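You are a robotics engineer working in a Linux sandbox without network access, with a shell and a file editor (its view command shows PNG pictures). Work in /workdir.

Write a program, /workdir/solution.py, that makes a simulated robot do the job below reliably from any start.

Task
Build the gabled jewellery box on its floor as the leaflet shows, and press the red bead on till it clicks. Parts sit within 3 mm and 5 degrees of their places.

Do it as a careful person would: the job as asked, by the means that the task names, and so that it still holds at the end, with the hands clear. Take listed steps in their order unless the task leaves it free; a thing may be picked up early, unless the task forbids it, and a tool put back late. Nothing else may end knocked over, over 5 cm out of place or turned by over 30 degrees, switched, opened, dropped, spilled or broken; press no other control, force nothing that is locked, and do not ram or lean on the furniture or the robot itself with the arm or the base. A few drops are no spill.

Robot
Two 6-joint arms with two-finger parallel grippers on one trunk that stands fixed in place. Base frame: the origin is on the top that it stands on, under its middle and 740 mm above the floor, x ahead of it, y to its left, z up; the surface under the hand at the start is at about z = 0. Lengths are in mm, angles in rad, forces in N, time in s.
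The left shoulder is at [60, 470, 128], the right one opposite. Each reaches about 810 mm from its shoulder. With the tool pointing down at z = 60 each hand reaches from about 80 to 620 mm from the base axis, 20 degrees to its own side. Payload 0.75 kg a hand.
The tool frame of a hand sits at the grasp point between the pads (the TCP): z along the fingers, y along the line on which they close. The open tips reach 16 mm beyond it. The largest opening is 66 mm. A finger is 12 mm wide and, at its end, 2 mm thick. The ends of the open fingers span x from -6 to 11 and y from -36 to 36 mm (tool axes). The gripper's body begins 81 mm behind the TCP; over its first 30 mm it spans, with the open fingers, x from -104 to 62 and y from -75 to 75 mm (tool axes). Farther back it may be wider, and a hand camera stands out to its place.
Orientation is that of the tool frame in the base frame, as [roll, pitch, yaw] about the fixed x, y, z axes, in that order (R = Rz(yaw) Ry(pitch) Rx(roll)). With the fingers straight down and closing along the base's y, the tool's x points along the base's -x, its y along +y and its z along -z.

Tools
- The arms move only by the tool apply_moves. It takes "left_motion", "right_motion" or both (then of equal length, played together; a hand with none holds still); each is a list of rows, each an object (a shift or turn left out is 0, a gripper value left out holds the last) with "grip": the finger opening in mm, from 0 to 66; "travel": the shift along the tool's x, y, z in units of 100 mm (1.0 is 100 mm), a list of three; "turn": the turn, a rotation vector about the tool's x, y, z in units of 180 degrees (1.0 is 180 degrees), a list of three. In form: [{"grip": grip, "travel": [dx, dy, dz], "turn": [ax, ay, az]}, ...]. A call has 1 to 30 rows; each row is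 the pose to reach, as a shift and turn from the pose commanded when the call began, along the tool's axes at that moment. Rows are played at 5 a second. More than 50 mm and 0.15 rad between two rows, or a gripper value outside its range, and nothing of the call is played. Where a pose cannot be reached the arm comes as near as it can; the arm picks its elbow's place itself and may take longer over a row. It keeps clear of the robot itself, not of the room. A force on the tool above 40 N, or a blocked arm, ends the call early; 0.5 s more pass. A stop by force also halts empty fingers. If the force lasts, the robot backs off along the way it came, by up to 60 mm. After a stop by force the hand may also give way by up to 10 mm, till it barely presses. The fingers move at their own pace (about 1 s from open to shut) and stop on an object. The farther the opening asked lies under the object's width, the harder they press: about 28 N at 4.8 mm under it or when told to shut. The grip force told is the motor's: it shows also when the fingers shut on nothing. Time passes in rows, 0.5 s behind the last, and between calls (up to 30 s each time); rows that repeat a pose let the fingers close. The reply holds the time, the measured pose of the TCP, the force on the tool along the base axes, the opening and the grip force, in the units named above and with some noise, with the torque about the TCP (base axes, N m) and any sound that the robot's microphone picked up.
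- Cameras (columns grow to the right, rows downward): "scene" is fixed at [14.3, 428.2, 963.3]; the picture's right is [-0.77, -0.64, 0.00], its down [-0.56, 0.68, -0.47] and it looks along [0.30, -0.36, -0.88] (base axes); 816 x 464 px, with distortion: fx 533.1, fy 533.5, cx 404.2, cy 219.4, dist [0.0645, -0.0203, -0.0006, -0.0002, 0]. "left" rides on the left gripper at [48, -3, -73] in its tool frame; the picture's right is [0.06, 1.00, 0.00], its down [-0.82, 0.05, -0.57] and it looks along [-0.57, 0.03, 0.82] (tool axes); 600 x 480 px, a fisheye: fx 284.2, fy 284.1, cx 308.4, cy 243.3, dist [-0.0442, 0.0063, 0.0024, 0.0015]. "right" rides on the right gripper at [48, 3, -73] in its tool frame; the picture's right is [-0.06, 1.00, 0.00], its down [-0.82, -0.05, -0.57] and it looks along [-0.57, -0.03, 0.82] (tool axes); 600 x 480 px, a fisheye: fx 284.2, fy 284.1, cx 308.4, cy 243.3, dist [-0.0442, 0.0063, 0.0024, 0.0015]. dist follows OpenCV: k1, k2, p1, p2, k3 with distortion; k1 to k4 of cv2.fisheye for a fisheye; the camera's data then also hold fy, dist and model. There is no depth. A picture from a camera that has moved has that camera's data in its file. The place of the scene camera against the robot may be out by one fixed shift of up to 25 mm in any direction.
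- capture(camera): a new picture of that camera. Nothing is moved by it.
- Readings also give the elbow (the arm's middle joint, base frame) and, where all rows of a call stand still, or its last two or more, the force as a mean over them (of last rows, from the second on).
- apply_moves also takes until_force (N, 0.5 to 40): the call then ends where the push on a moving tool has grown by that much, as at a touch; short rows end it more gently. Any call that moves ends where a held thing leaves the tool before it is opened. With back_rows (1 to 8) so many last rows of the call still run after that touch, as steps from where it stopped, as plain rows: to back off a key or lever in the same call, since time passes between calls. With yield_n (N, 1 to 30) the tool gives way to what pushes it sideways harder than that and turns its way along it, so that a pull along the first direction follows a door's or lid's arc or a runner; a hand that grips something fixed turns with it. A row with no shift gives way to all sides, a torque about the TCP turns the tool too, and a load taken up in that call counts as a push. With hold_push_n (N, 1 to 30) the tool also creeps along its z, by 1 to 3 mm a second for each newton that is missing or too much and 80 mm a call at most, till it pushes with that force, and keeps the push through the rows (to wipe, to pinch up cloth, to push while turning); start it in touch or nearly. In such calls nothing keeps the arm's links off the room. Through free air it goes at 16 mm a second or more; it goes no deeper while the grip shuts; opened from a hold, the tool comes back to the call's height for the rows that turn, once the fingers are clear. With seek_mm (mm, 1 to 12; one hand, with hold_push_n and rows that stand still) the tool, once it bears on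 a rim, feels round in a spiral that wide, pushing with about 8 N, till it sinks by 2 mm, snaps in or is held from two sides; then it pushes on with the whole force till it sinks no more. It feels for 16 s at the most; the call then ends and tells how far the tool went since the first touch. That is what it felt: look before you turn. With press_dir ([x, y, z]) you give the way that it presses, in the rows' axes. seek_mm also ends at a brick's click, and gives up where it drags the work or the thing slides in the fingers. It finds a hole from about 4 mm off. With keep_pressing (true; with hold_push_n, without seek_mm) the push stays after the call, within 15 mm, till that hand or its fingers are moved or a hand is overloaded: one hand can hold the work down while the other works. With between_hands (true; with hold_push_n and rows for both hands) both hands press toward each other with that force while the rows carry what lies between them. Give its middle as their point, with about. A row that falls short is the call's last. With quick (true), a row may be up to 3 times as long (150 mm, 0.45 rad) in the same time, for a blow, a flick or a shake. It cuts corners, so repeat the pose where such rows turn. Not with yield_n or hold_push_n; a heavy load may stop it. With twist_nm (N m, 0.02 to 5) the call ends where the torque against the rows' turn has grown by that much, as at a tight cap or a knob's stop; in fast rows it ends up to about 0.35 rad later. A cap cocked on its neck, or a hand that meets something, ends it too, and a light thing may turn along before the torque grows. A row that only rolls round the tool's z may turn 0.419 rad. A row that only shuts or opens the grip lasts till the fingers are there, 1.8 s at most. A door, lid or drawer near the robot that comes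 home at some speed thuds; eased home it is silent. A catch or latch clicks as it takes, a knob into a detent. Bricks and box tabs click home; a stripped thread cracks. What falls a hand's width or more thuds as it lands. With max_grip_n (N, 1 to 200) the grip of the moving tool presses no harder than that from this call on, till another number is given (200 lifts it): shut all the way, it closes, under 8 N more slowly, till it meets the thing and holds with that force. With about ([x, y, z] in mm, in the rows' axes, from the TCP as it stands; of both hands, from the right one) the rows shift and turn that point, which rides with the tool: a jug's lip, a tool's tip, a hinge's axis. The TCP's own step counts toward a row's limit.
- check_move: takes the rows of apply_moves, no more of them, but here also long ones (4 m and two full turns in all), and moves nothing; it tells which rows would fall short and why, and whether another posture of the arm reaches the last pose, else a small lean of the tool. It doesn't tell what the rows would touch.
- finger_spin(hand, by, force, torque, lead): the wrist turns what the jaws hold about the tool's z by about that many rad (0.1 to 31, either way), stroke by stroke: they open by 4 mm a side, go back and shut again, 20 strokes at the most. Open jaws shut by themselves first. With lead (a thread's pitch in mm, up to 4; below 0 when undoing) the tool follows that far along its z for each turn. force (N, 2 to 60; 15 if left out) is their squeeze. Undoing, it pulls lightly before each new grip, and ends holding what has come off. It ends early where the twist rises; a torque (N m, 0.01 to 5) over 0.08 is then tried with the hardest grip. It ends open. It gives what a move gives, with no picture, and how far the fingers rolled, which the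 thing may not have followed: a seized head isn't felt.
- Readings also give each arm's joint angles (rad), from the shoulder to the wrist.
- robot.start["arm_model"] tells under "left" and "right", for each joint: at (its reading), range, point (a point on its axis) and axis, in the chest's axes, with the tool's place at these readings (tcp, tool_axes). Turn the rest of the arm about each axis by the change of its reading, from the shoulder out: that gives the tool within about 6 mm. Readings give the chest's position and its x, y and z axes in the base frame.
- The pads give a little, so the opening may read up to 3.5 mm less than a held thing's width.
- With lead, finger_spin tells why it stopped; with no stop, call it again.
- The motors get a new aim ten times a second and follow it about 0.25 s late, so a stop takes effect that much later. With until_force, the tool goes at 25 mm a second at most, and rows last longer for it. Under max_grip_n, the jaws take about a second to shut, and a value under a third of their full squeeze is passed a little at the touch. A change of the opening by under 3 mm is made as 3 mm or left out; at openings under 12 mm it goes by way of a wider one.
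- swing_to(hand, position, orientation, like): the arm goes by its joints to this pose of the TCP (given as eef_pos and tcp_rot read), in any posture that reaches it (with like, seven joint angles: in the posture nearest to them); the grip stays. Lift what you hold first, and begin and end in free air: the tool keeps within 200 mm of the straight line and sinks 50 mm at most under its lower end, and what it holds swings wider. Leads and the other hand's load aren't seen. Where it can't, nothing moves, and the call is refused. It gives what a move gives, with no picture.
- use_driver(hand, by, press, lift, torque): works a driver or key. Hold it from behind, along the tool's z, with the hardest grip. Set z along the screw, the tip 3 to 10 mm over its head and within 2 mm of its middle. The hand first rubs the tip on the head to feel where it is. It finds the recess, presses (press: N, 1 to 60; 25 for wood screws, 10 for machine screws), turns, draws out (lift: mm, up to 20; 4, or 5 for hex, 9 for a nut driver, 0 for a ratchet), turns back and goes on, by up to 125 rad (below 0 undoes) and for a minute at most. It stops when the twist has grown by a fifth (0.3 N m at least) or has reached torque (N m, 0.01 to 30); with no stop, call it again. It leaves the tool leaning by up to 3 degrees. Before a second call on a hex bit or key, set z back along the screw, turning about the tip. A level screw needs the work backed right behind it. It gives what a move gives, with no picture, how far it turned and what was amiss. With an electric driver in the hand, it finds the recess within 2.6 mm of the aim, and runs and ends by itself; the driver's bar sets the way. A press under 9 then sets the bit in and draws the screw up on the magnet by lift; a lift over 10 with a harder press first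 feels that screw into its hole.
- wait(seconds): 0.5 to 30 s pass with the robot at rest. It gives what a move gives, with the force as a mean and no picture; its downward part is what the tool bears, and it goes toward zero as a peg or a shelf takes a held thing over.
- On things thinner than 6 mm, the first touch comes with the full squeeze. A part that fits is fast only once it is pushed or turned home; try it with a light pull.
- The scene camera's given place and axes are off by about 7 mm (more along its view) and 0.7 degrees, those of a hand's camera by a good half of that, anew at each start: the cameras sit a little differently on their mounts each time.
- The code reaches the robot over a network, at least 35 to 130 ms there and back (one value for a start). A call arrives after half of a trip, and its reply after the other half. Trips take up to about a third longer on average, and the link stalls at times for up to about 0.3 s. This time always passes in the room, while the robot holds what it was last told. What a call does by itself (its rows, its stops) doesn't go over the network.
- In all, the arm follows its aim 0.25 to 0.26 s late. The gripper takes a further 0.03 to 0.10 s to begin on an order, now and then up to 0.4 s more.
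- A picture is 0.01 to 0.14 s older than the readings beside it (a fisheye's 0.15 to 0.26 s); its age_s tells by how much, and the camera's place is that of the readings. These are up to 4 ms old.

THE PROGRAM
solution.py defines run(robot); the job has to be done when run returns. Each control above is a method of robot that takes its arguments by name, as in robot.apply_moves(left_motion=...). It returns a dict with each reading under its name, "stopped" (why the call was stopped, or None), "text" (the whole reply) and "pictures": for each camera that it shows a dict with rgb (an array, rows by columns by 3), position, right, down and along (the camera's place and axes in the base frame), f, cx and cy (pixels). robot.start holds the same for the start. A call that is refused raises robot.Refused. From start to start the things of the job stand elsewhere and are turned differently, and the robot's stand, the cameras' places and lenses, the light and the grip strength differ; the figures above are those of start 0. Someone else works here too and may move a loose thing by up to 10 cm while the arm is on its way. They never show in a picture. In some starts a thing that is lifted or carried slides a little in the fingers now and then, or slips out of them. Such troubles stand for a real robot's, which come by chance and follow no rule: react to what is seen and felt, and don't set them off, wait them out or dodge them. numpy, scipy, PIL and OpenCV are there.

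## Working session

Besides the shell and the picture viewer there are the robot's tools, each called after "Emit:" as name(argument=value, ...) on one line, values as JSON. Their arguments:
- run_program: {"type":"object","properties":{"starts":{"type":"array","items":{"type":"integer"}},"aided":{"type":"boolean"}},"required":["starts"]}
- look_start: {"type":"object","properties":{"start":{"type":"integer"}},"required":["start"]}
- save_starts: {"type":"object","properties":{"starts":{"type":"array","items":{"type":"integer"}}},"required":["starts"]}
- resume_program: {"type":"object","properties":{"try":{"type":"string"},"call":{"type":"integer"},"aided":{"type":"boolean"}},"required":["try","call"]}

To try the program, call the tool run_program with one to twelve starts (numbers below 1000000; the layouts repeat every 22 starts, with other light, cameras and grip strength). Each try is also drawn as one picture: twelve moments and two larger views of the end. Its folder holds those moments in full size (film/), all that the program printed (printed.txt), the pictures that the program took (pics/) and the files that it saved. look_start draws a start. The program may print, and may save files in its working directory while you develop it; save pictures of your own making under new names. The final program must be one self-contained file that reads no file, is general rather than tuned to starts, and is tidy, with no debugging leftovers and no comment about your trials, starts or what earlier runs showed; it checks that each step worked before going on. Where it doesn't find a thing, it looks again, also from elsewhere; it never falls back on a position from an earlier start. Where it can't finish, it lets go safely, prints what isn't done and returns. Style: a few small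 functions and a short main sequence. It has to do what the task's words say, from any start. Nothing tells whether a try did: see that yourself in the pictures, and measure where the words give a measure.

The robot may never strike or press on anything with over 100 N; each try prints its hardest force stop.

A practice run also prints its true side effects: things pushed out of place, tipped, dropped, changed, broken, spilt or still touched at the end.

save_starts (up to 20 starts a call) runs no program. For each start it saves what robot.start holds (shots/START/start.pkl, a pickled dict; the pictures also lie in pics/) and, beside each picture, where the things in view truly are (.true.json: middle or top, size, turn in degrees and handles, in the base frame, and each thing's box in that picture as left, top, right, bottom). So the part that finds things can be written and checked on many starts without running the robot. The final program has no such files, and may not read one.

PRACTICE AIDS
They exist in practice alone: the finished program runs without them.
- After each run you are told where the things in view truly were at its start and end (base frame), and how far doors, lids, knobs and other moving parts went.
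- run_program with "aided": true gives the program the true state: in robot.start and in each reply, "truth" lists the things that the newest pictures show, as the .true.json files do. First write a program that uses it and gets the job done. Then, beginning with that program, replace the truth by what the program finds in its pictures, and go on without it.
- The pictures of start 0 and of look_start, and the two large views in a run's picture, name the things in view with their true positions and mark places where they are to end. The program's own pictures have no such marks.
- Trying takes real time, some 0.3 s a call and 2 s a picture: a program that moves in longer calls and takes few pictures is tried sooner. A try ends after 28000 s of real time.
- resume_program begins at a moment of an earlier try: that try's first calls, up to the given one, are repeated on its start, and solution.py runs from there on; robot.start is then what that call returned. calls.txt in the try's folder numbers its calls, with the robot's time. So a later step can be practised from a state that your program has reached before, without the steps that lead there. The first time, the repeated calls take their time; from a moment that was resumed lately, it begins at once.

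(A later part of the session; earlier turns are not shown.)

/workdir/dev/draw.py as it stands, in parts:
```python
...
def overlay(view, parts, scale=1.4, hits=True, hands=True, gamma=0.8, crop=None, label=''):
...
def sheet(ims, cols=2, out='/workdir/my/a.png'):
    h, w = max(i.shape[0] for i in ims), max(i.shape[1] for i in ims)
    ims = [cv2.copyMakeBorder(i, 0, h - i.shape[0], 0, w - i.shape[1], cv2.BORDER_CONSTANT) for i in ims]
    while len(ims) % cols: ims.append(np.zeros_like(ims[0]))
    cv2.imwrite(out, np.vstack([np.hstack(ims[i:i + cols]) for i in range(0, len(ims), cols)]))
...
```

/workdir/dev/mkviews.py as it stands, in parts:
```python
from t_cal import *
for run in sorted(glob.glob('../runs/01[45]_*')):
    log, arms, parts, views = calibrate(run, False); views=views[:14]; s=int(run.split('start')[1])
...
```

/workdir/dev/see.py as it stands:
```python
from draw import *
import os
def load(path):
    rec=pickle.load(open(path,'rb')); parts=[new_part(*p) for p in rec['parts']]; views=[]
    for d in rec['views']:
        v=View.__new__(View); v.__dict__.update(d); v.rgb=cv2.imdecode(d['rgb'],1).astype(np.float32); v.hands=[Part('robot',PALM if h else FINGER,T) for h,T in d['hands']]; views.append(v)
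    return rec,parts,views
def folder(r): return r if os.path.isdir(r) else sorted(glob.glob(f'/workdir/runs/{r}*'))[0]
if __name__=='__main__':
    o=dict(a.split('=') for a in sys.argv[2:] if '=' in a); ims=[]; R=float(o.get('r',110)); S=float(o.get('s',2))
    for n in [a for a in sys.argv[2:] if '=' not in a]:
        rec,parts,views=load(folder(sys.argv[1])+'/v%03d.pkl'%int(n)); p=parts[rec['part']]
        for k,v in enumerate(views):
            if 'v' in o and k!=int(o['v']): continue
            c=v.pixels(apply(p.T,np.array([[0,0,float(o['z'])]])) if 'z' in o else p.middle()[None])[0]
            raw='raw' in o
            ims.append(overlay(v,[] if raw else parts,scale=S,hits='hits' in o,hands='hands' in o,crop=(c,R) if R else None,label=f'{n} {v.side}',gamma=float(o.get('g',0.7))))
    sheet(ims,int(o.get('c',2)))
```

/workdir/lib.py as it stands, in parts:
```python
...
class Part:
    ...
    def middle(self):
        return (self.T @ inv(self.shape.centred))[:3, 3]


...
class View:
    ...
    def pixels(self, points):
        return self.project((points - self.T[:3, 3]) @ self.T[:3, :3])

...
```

```bash
cd /workdir && echo "== 12"; SKIP="watch|slide|grip" W=170 dev/lg 040_start12 | tail -n +4 | head -50; echo "== 34";  SKIP="watch|slide|grip|stir|sink" W=150 dev/lg 040_start34 | tail -n +4 | awk 'NR<22 || !/ q[0-9]/ || /INSPECT/' | head -70
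```

```text
== 12
58 STEP 0 bead
72 v003 INSPECT q0.68 [-207.4 302.7 8.4] up [-1.00 0.00 -0.00] gain [714] cpu 123
72 PLAN put down bead left from [-207 303 8] az-172 t20 pad [-4 0 10]  -> [-80 275 22] az-30 t48 cost 4.43 cpu 127
76 v004 q0.60 d7.6/10.9  0.73/0.6
76 TROUBLE Trouble('the bead has moved') reach_for <- take <- carry_out [-200 303 65] [-139 -413 274]
76 TROUBLE Lost('the bead is out of reach') plan [-200 303 65] [-139 -413 274]
88 v005 INSPECT q0.68 [-207.7 302.7 8.4] up [-1.00 -0.01 -0.01] gain [740] cpu 137
88 PLAN put down bead left from [-208 303 8] az-172 t30 pad [-4 0 10]  -> [-130 250 22] az-120 t38 cost 4.15 cpu 139
93 v006 q0.77 d0.9/0.3  0.69/0.5
102 v007 q0.64 d0.7/1.1  0.69/0.3 0.74/0.8
107 REFUSED swing_to it found no way there; nothing moved
108 REFUSED swing_to it found no way there; nothing moved
109 REFUSED swing_to it found no way there; nothing moved
120 v008 INSPECT q0.71 [-127.5 252.0 20.6] up [-0.00 -0.01 1.00] gain [772] cpu 152
120 PLAN seat bead left from [-127 252 21] az-72 t1 pad [0 0 12]  -> [-186 30 21] az16 t0 cost 0.39 cpu 152
124 v009 q0.75 d0.6/0.1  0.81/0.5
133 v010 q0.74 d0.4/0.1 [-0.7 -0.8 28.8][-0.1 0.0 -0.1] 0.82/0.6 0.85/0.5
137 v011 q0.69 d0.1/0.0 [2.2 -3.0 17.7][-0.6 -0.1 0.2] 0.79/0.6 0.82/0.6
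141 v012 q0.60 d0.2/0.0 [-0.1 0.2 4.6][-0.6 -0.1 0.2] 0.78/0.6 0.79/0.7
142 sink [-0.0 -0.0 -9.6] F [1 -1 2]
145 v013 q0.50 d0.2/0.2 [0.1 0.7 -5.7][-0.5 -0.2 0.1] 0.75/0.5 0.79/0.4
146 sink [0.4 -0.3 -4.8] F [2 -2 5]
149 v014 q0.50 d0.2/0.1 [0.4 0.1 -8.9][-0.6 -0.3 0.1] 0.77/0.7 0.78/0.3
154 v015 q0.61 d0.9/0.1 [0.1 0.2 -8.1][-0.0 -0.1 0.0] 0.84/0.6 0.84/0.5
166 v016 q0.52 d1.0/0.2 [0.2 -0.1 -8.3][-0.2 -0.0 -0.0] 0.75/0.2 0.64/0.2 0.74/0.3
166 PLAN press bead left from [-187 30 21] az-88 t5 pad [0 1 24]  -> [-187 30 21] az-88 t5 cost 0.11 cpu 158
171 v017 q0.52 d0.5/0.0 [0.0 -0.6 -8.3][-0.2 -0.0 -0.0] 0.85/0.9
175 bear 3 F [-1 2 5] moved [0.0 0.0 -0.2][0.0 -0.0 0.0] gap 0.0 False
177 bear 6 F [-0 2 6] moved [0.1 0.5 -0.1][0.0 -0.1 0.0] gap 0.0 False
179 bear 10 F [-0 2 9] moved [0.1 0.2 -0.4][0.0 -0.0 0.0] gap 0.0 False
180 >> apply_moves None left joints allow a turn about the tool's z of: [2.793, -3.316] | heard: snap
181 bear 14 F [0 1 13] moved [-0.3 0.1 -0.6][0.1 0.1 -0.0] gap 0.0 True
183 bear 4.666666666666667 F [1 -4 10] moved [-0.2 0.9 -0.0][0.5 0.1 -0.0] gap 0.0 True
185 bear 1 F [0 3 -0] moved [-0.4 -1.2 0.4][-0.3 0.2 0.0] gap 0.0 True
== 34
58 STEP 0 bead
72 v003 INSPECT q0.60 [-208.7 302.5 9.1] up [-0.00 0.00 1.00] gain [719] cpu 132
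72 PLAN seat bead left from [-209 302 9] az-7 t0 pad [0 0 12]  -> [-186 30 21] az5 t0 cost 0.33 cpu 133
76 v004 q0.44 d0.1/0.1  0.68/0.7
85 v005 q0.56 d1.0/0.1 [0.6 0.4 30.2][-0.0 -0.2 -0.1] 0.77/0.5 0.84/0.3
89 v006 q0.49 d0.2/0.0 [-0.1 -3.7 18.0][-0.7 -0.1 -0.3] 0.78/0.6 0.82/0.2
93 v007 q0.50 d0.3/0.0 [0.4 0.5 10.6][-0.7 -0.1 -0.4] 0.76/0.7 0.81/0.3
97 v008 q0.46 d0.3/0.0 [0.3 1.6 2.7][-0.5 -0.1 -0.4] 0.76/0.7 0.80/0.3
101 v009 q0.51 d0.3/0.0 [0.8 -0.4 4.8][-0.7 -0.1 -0.4] 0.76/0.7 0.81/0.3
105 v010 q0.51 d0.1/0.3 [0.8 -1.2 1.5][-0.8 -0.2 -0.4] 0.77/0.6 0.79/0.3
109 v011 q0.52 d0.2/0.1 [0.5 -0.7 1.3][-1.1 -0.4 -0.1] 0.76/0.4 0.82/0.3
113 v012 q0.49 d0.6/0.0 [0.4 -0.2 1.7][-1.2 -0.4 -0.1] 0.75/0.5 0.80/0.6
117 v013 q0.45 d0.1/0.1 [0.4 -0.1 1.8][-1.1 -0.4 -0.0] 0.75/0.5 0.80/0.5
121 v014 q0.48 d0.3/0.3 [3.1 -2.4 5.9][-0.0 -0.2 -0.4] 0.75/0.5 0.80/0.5
125 v015 q0.50 d0.3/0.0 [-1.3 -0.2 2.6][-0.0 -0.1 -0.4] 0.75/0.7 0.81/0.4
129 v016 q0.48 d0.1/0.0 [-0.4 1.3 3.2][0.2 -0.1 -0.3] 0.78/0.7 0.81/0.5
133 v017 q0.49 d0.5/0.0 [-0.3 1.2 3.1][0.1 -0.1 -0.3] 0.76/0.8 0.81/0.4
137 v018 q0.47 d0.5/0.3 [-0.5 0.6 1.5][-0.1 -0.2 -0.3] 0.78/0.6 0.79/0.4
141 v019 q0.49 d0.1/0.1 [-0.4 0.3 1.4][-0.5 -0.4 -0.1] 0.76/0.6 0.81/0.3
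145 v020 q0.48 d0.1/0.1 [-0.5 0.5 1.4][-0.1 -0.3 -0.1] 0.77/0.6 0.80/0.3
149 v021 q0.50 d0.1/0.1 [-0.5 0.6 1.4][-0.0 -0.4 -0.1] 0.79/0.5 0.80/0.3
213 TROUBLE Trouble('the bead does not go in') put_in <- carry_out [-187 30 44] [-64 -37 125]
222 EXAMINED pad [-1 1 12] change 3.6/6.2
222 PLAN put down bead left from hand pad [-1 1 12]  -> [-230 300 8] az-92 t9 cost 1.09 cpu 144
242 v040 INSPECT q0.57 [-230.4 300.2 8.0] up [-1.00 0.00 0.00] gain [671] cpu 152
242 PLAN put down bead left from [-230 300 8] az-177 t20 pad [-4 0 10]  -> [-130 250 22] az-30 t48 cost 4.02 cpu 155
246 v041 q-1.00 d0.0/0.0  0.56/0.5
246 TROUBLE Lost('the bead is not where it was') locate <- locate <- reach_for <- take <- carry_out [-222 300 65] [-141 -413 269]
257 v042 INSPECT q0.65 [-230.0 299.9 8.1] up [-1.00 0.00 -0.00] gain [670] cpu 164
257 PLAN put down bead left from [-230 300 8] az-179 t20 pad [-4 0 10]  -> [-205 300 10] az0 t48 cost 3.97 cpu 166
261 TROUBLE Trouble('the bead has moved') reach_for <- take <- carry_out [-222 299 65] [-142 -414 270]
261 TROUBLE Lost('the bead is out of reach') plan [-222 299 65] [-142 -414 270]
271 v044 INSPECT q0.60 [-231.1 299.8 9.2] up [-0.00 -0.01 1.00] gain [692] cpu 175
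271 PLAN seat bead left from [-231 300 9] az129 t1 pad [0 0 12]  -> [-186 30 21] az5 t0 cost 0.34 cpu 175
421 v078 INSPECT q0.59 [-183.9 27.4 10.7] up [0.00 0.00 1.00] gain [513] cpu 198
421 _work:2155 <- g:2082 <- build:2035 <- run:2177 Enough()
```

```bash
cd /workdir/dev && export OMP_NUM_THREADS=1; cat > t30.py <<'EOF'
from see import *
ims=[]
for a in sys.argv[1:]:
    run,n=a.split(':'); rec,parts,views=load(folder(run)+'/v%03d.pkl'%int(n))
    part=parts[rec['part']]
    for v in (views*3)[:3]:
        P=part.middle()[None]; d=norm(v.T[:3,3]-P[0])
        r=int(284*15/d)
        ims.append(cv2.resize(overlay(v,[],scale=5,hits=False,hands=False,crop=(v.pixels(P)[0],r),label='',gamma=0.7),(200,200)))
        cv2.putText(ims[-1],a[9:]+' %.0f'%d,(3,14),0,0.45,(0,255,255),1)
        ims.append(cv2.resize(overlay(v,[part],scale=5,hits=False,hands=True,crop=(v.pixels(P)[0],r),label='',gamma=0.7),(200,200),interpolation=cv2.INTER_AREA))
sheet(ims,6)
EOF
python t30.py 040_start34:3 040_start34:44 040_start34:42 040_start12:3 040_start12:8 040_start9:3
```

```text
(no output)
```

View /workdir/my/a.png

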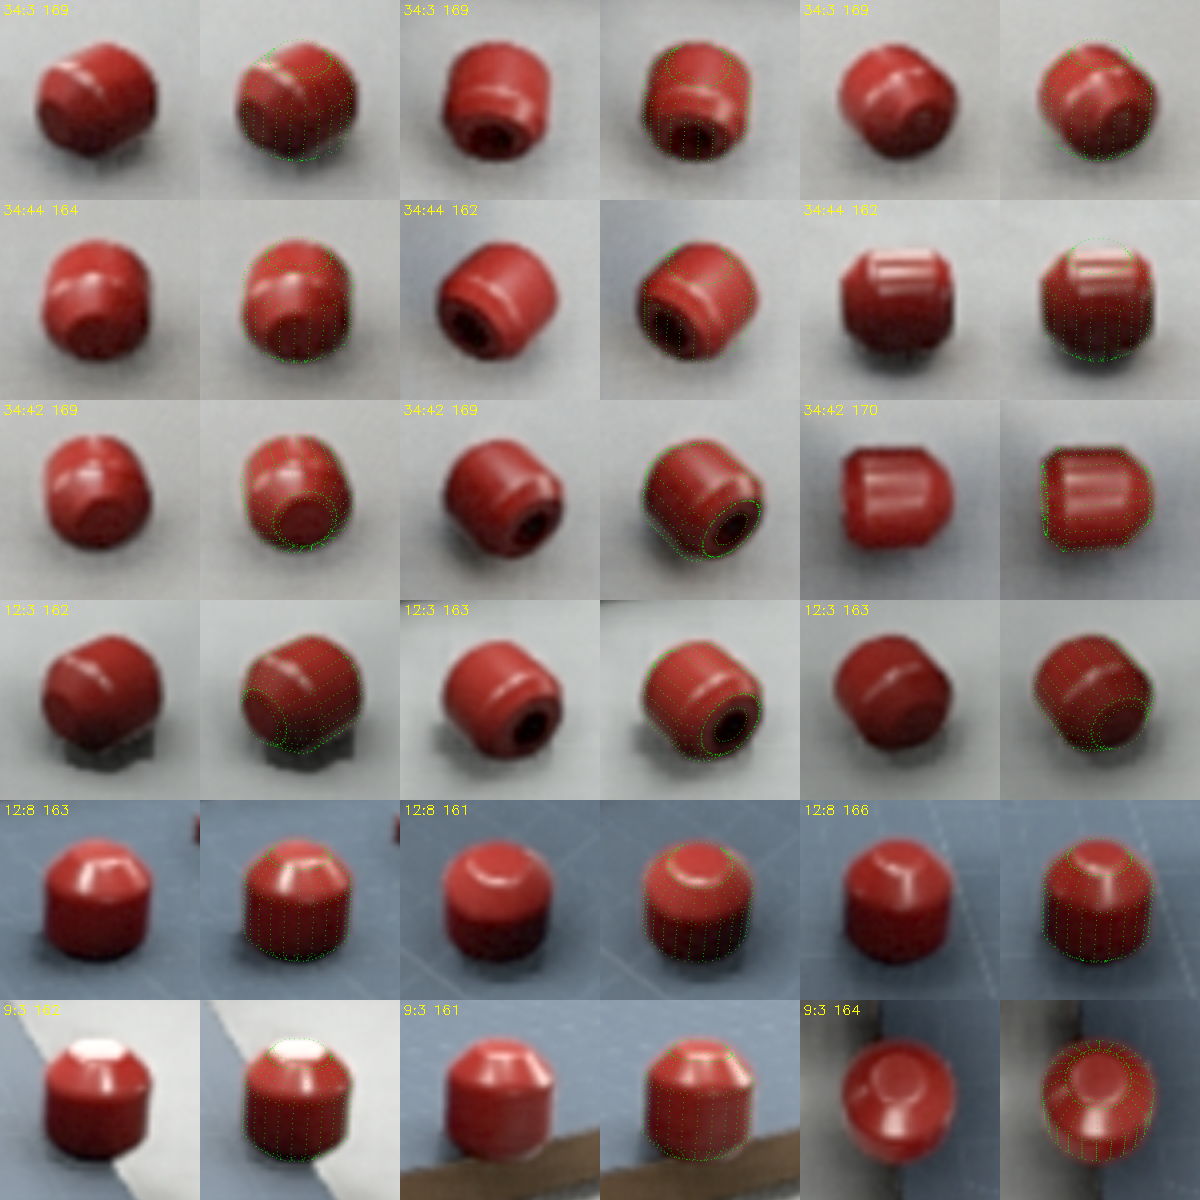

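```bash
cd /workdir/dev && export OMP_NUM_THREADS=1; grep -H "INSPECT bead" ../runs/0{30,38,39,40}*/log.txt | sed -E 's#../runs/##; s#/log.txt: *[0-9]+ +[0-9]+ +# #; s/cpu.*//' ; cat t20.py | head -30
```

```text
030_start12 v161 INSPECT bead q0.58 [-207.4 302.5 8.7] [0.99 0.09 0.05] gain 464/0 
030_start5 v159 INSPECT bead q0.75 [-120.4 409.2 21.5] [-0.00 -0.00 1.00] gain 424/0 
030_start6 v158 INSPECT bead q0.75 [-90.2 177.2 21.8] [-0.00 -0.00 1.00] gain 466/0 
038_start10 v175 INSPECT bead q0.75 [-140.4 417.1 20.2] up [0.00 -0.00 1.00] gain [685] 
038_start11 v159 INSPECT bead q0.79 [-153.2 67.4 20.4] up [0.00 -0.00 1.00] gain [791] 
038_start14 v156 INSPECT bead q0.55 [-219.7 111.3 9.0] up [-0.00 -0.00 1.00] gain [397] 
038_start14 v213 INSPECT bead q0.67 [1.0 -8.3 179.2] up [-0.00 0.00 1.00] gain [358] 
038_start14 v243 INSPECT bead q0.27 [94.9 -151.9 19.1] up [-1.00 0.01 0.00] gain [265] 
038_start14 v254 INSPECT bead q0.00 [95.2 -181.7 40.8] up [0.00 0.00 1.00] gain [-1231] 
038_start17 v172 INSPECT bead q0.55 [-217.5 339.0 9.5] up [-0.00 0.00 1.00] gain [715] 
039_start0 v003 INSPECT bead q0.72 [-135.1 382.1 21.3] up [-0.01 0.00 1.00] gain [766] 
039_start12 v003 INSPECT bead q0.74 [-207.7 302.5 8.0] up [-1.00 -0.00 0.00] gain [749] 
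039_start12 v093 INSPECT bead q0.72 [-276.2 134.0 8.2] up [-1.00 0.01 0.00] gain [764] 
039_start13 v003 INSPECT bead q0.64 [-226.8 194.1 8.9] up [-0.00 -0.00 1.00] gain [699] 
039_start5 v003 INSPECT bead q0.62 [-120.0 409.1 20.7] up [-0.01 0.00 1.00] gain [572] 
040_start12 v003 INSPECT bead q0.68 [-207.4 302.7 8.4] up [-1.00 0.00 -0.00] gain [714] 
040_start12 v005 INSPECT bead q0.68 [-207.7 302.7 8.4] up [-1.00 -0.01 -0.01] gain [740] 
040_start12 v008 INSPECT bead q0.71 [-127.5 252.0 20.6] up [-0.00 -0.01 1.00] gain [772] 
040_start34 v003 INSPECT bead q0.60 [-208.7 302.5 9.1] up [-0.00 0.00 1.00] gain [719] 
040_start34 v040 INSPECT bead q0.57 [-230.4 300.2 8.0] up [-1.00 0.00 0.00] gain [671] 
040_start34 v042 INSPECT bead q0.65 [-230.0 299.9 8.1] up [-1.00 0.00 -0.00] gain [670] 
040_start34 v044 INSPECT bead q0.60 [-231.1 299.8 9.2] up [-0.00 -0.01 1.00] gain [692] 
040_start34 v078 INSPECT bead q0.59 [-183.9 27.4 10.7] up [0.00 0.00 1.00] gain [513] 
040_start9 v003 INSPECT bead q0.71 [-164.1 155.3 20.2] up [0.00 0.00 1.00] gain [740] 
from see import *
ims=[]
for run,n in (('030_start12',161),('030_start12',161)):
    rec,parts,views=load(folder(run)+'/v%03d.pkl'%n); p0=parts[rec['part']]; known=[p for p in parts if p is not p0]
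    ev=Evidence(views,known); out=[]
    for k in range(2):
        p,q=search('bead',ev,NEARBY+p0.middle()+np.random.uniform(-4,4,3)); out.append('q%.2f g%.0f up%s'%(q,ev.gain(p),p.T[:3,2]))
    print(run,p.middle(),out,flush=True)
    for v in views: ims.append(overlay(v,[p],scale=6,hits=False,hands=False,crop=(v.pixels(p.middle()[None])[0],22),gamma=0.7))
rec,parts,views=load(folder('030_start12')+'/v163.pkl'); p=parts[rec['part']]
for v in views: 
    for m in (0,1): ims.append(overlay(v,[p]*m,scale=3,hits=False,hands=False,crop=(v.pixels(p.middle()[None])[0],44),gamma=0.6))
sheet(ims,6)
```

```bash
cd /workdir && wc -l src/*.py && cat dev/cfg.py && cat build.sh
```

```text
   207 src/10_geom.py
   214 src/20_kit.py
   385 src/30_vision.py
   241 src/40_arm.py
   446 src/50_plan.py
   526 src/60_work.py
    31 src/90_main.py
  2050 total
RESUME, LAST, STOP, MOST = None, 16, False, 12
#!/bin/bash
cd /workdir
cat src/*.py > lib.py
cat lib.py "$@" > solution.py
python3 -c "import ast;ast.parse(open('solution.py').read())"
```

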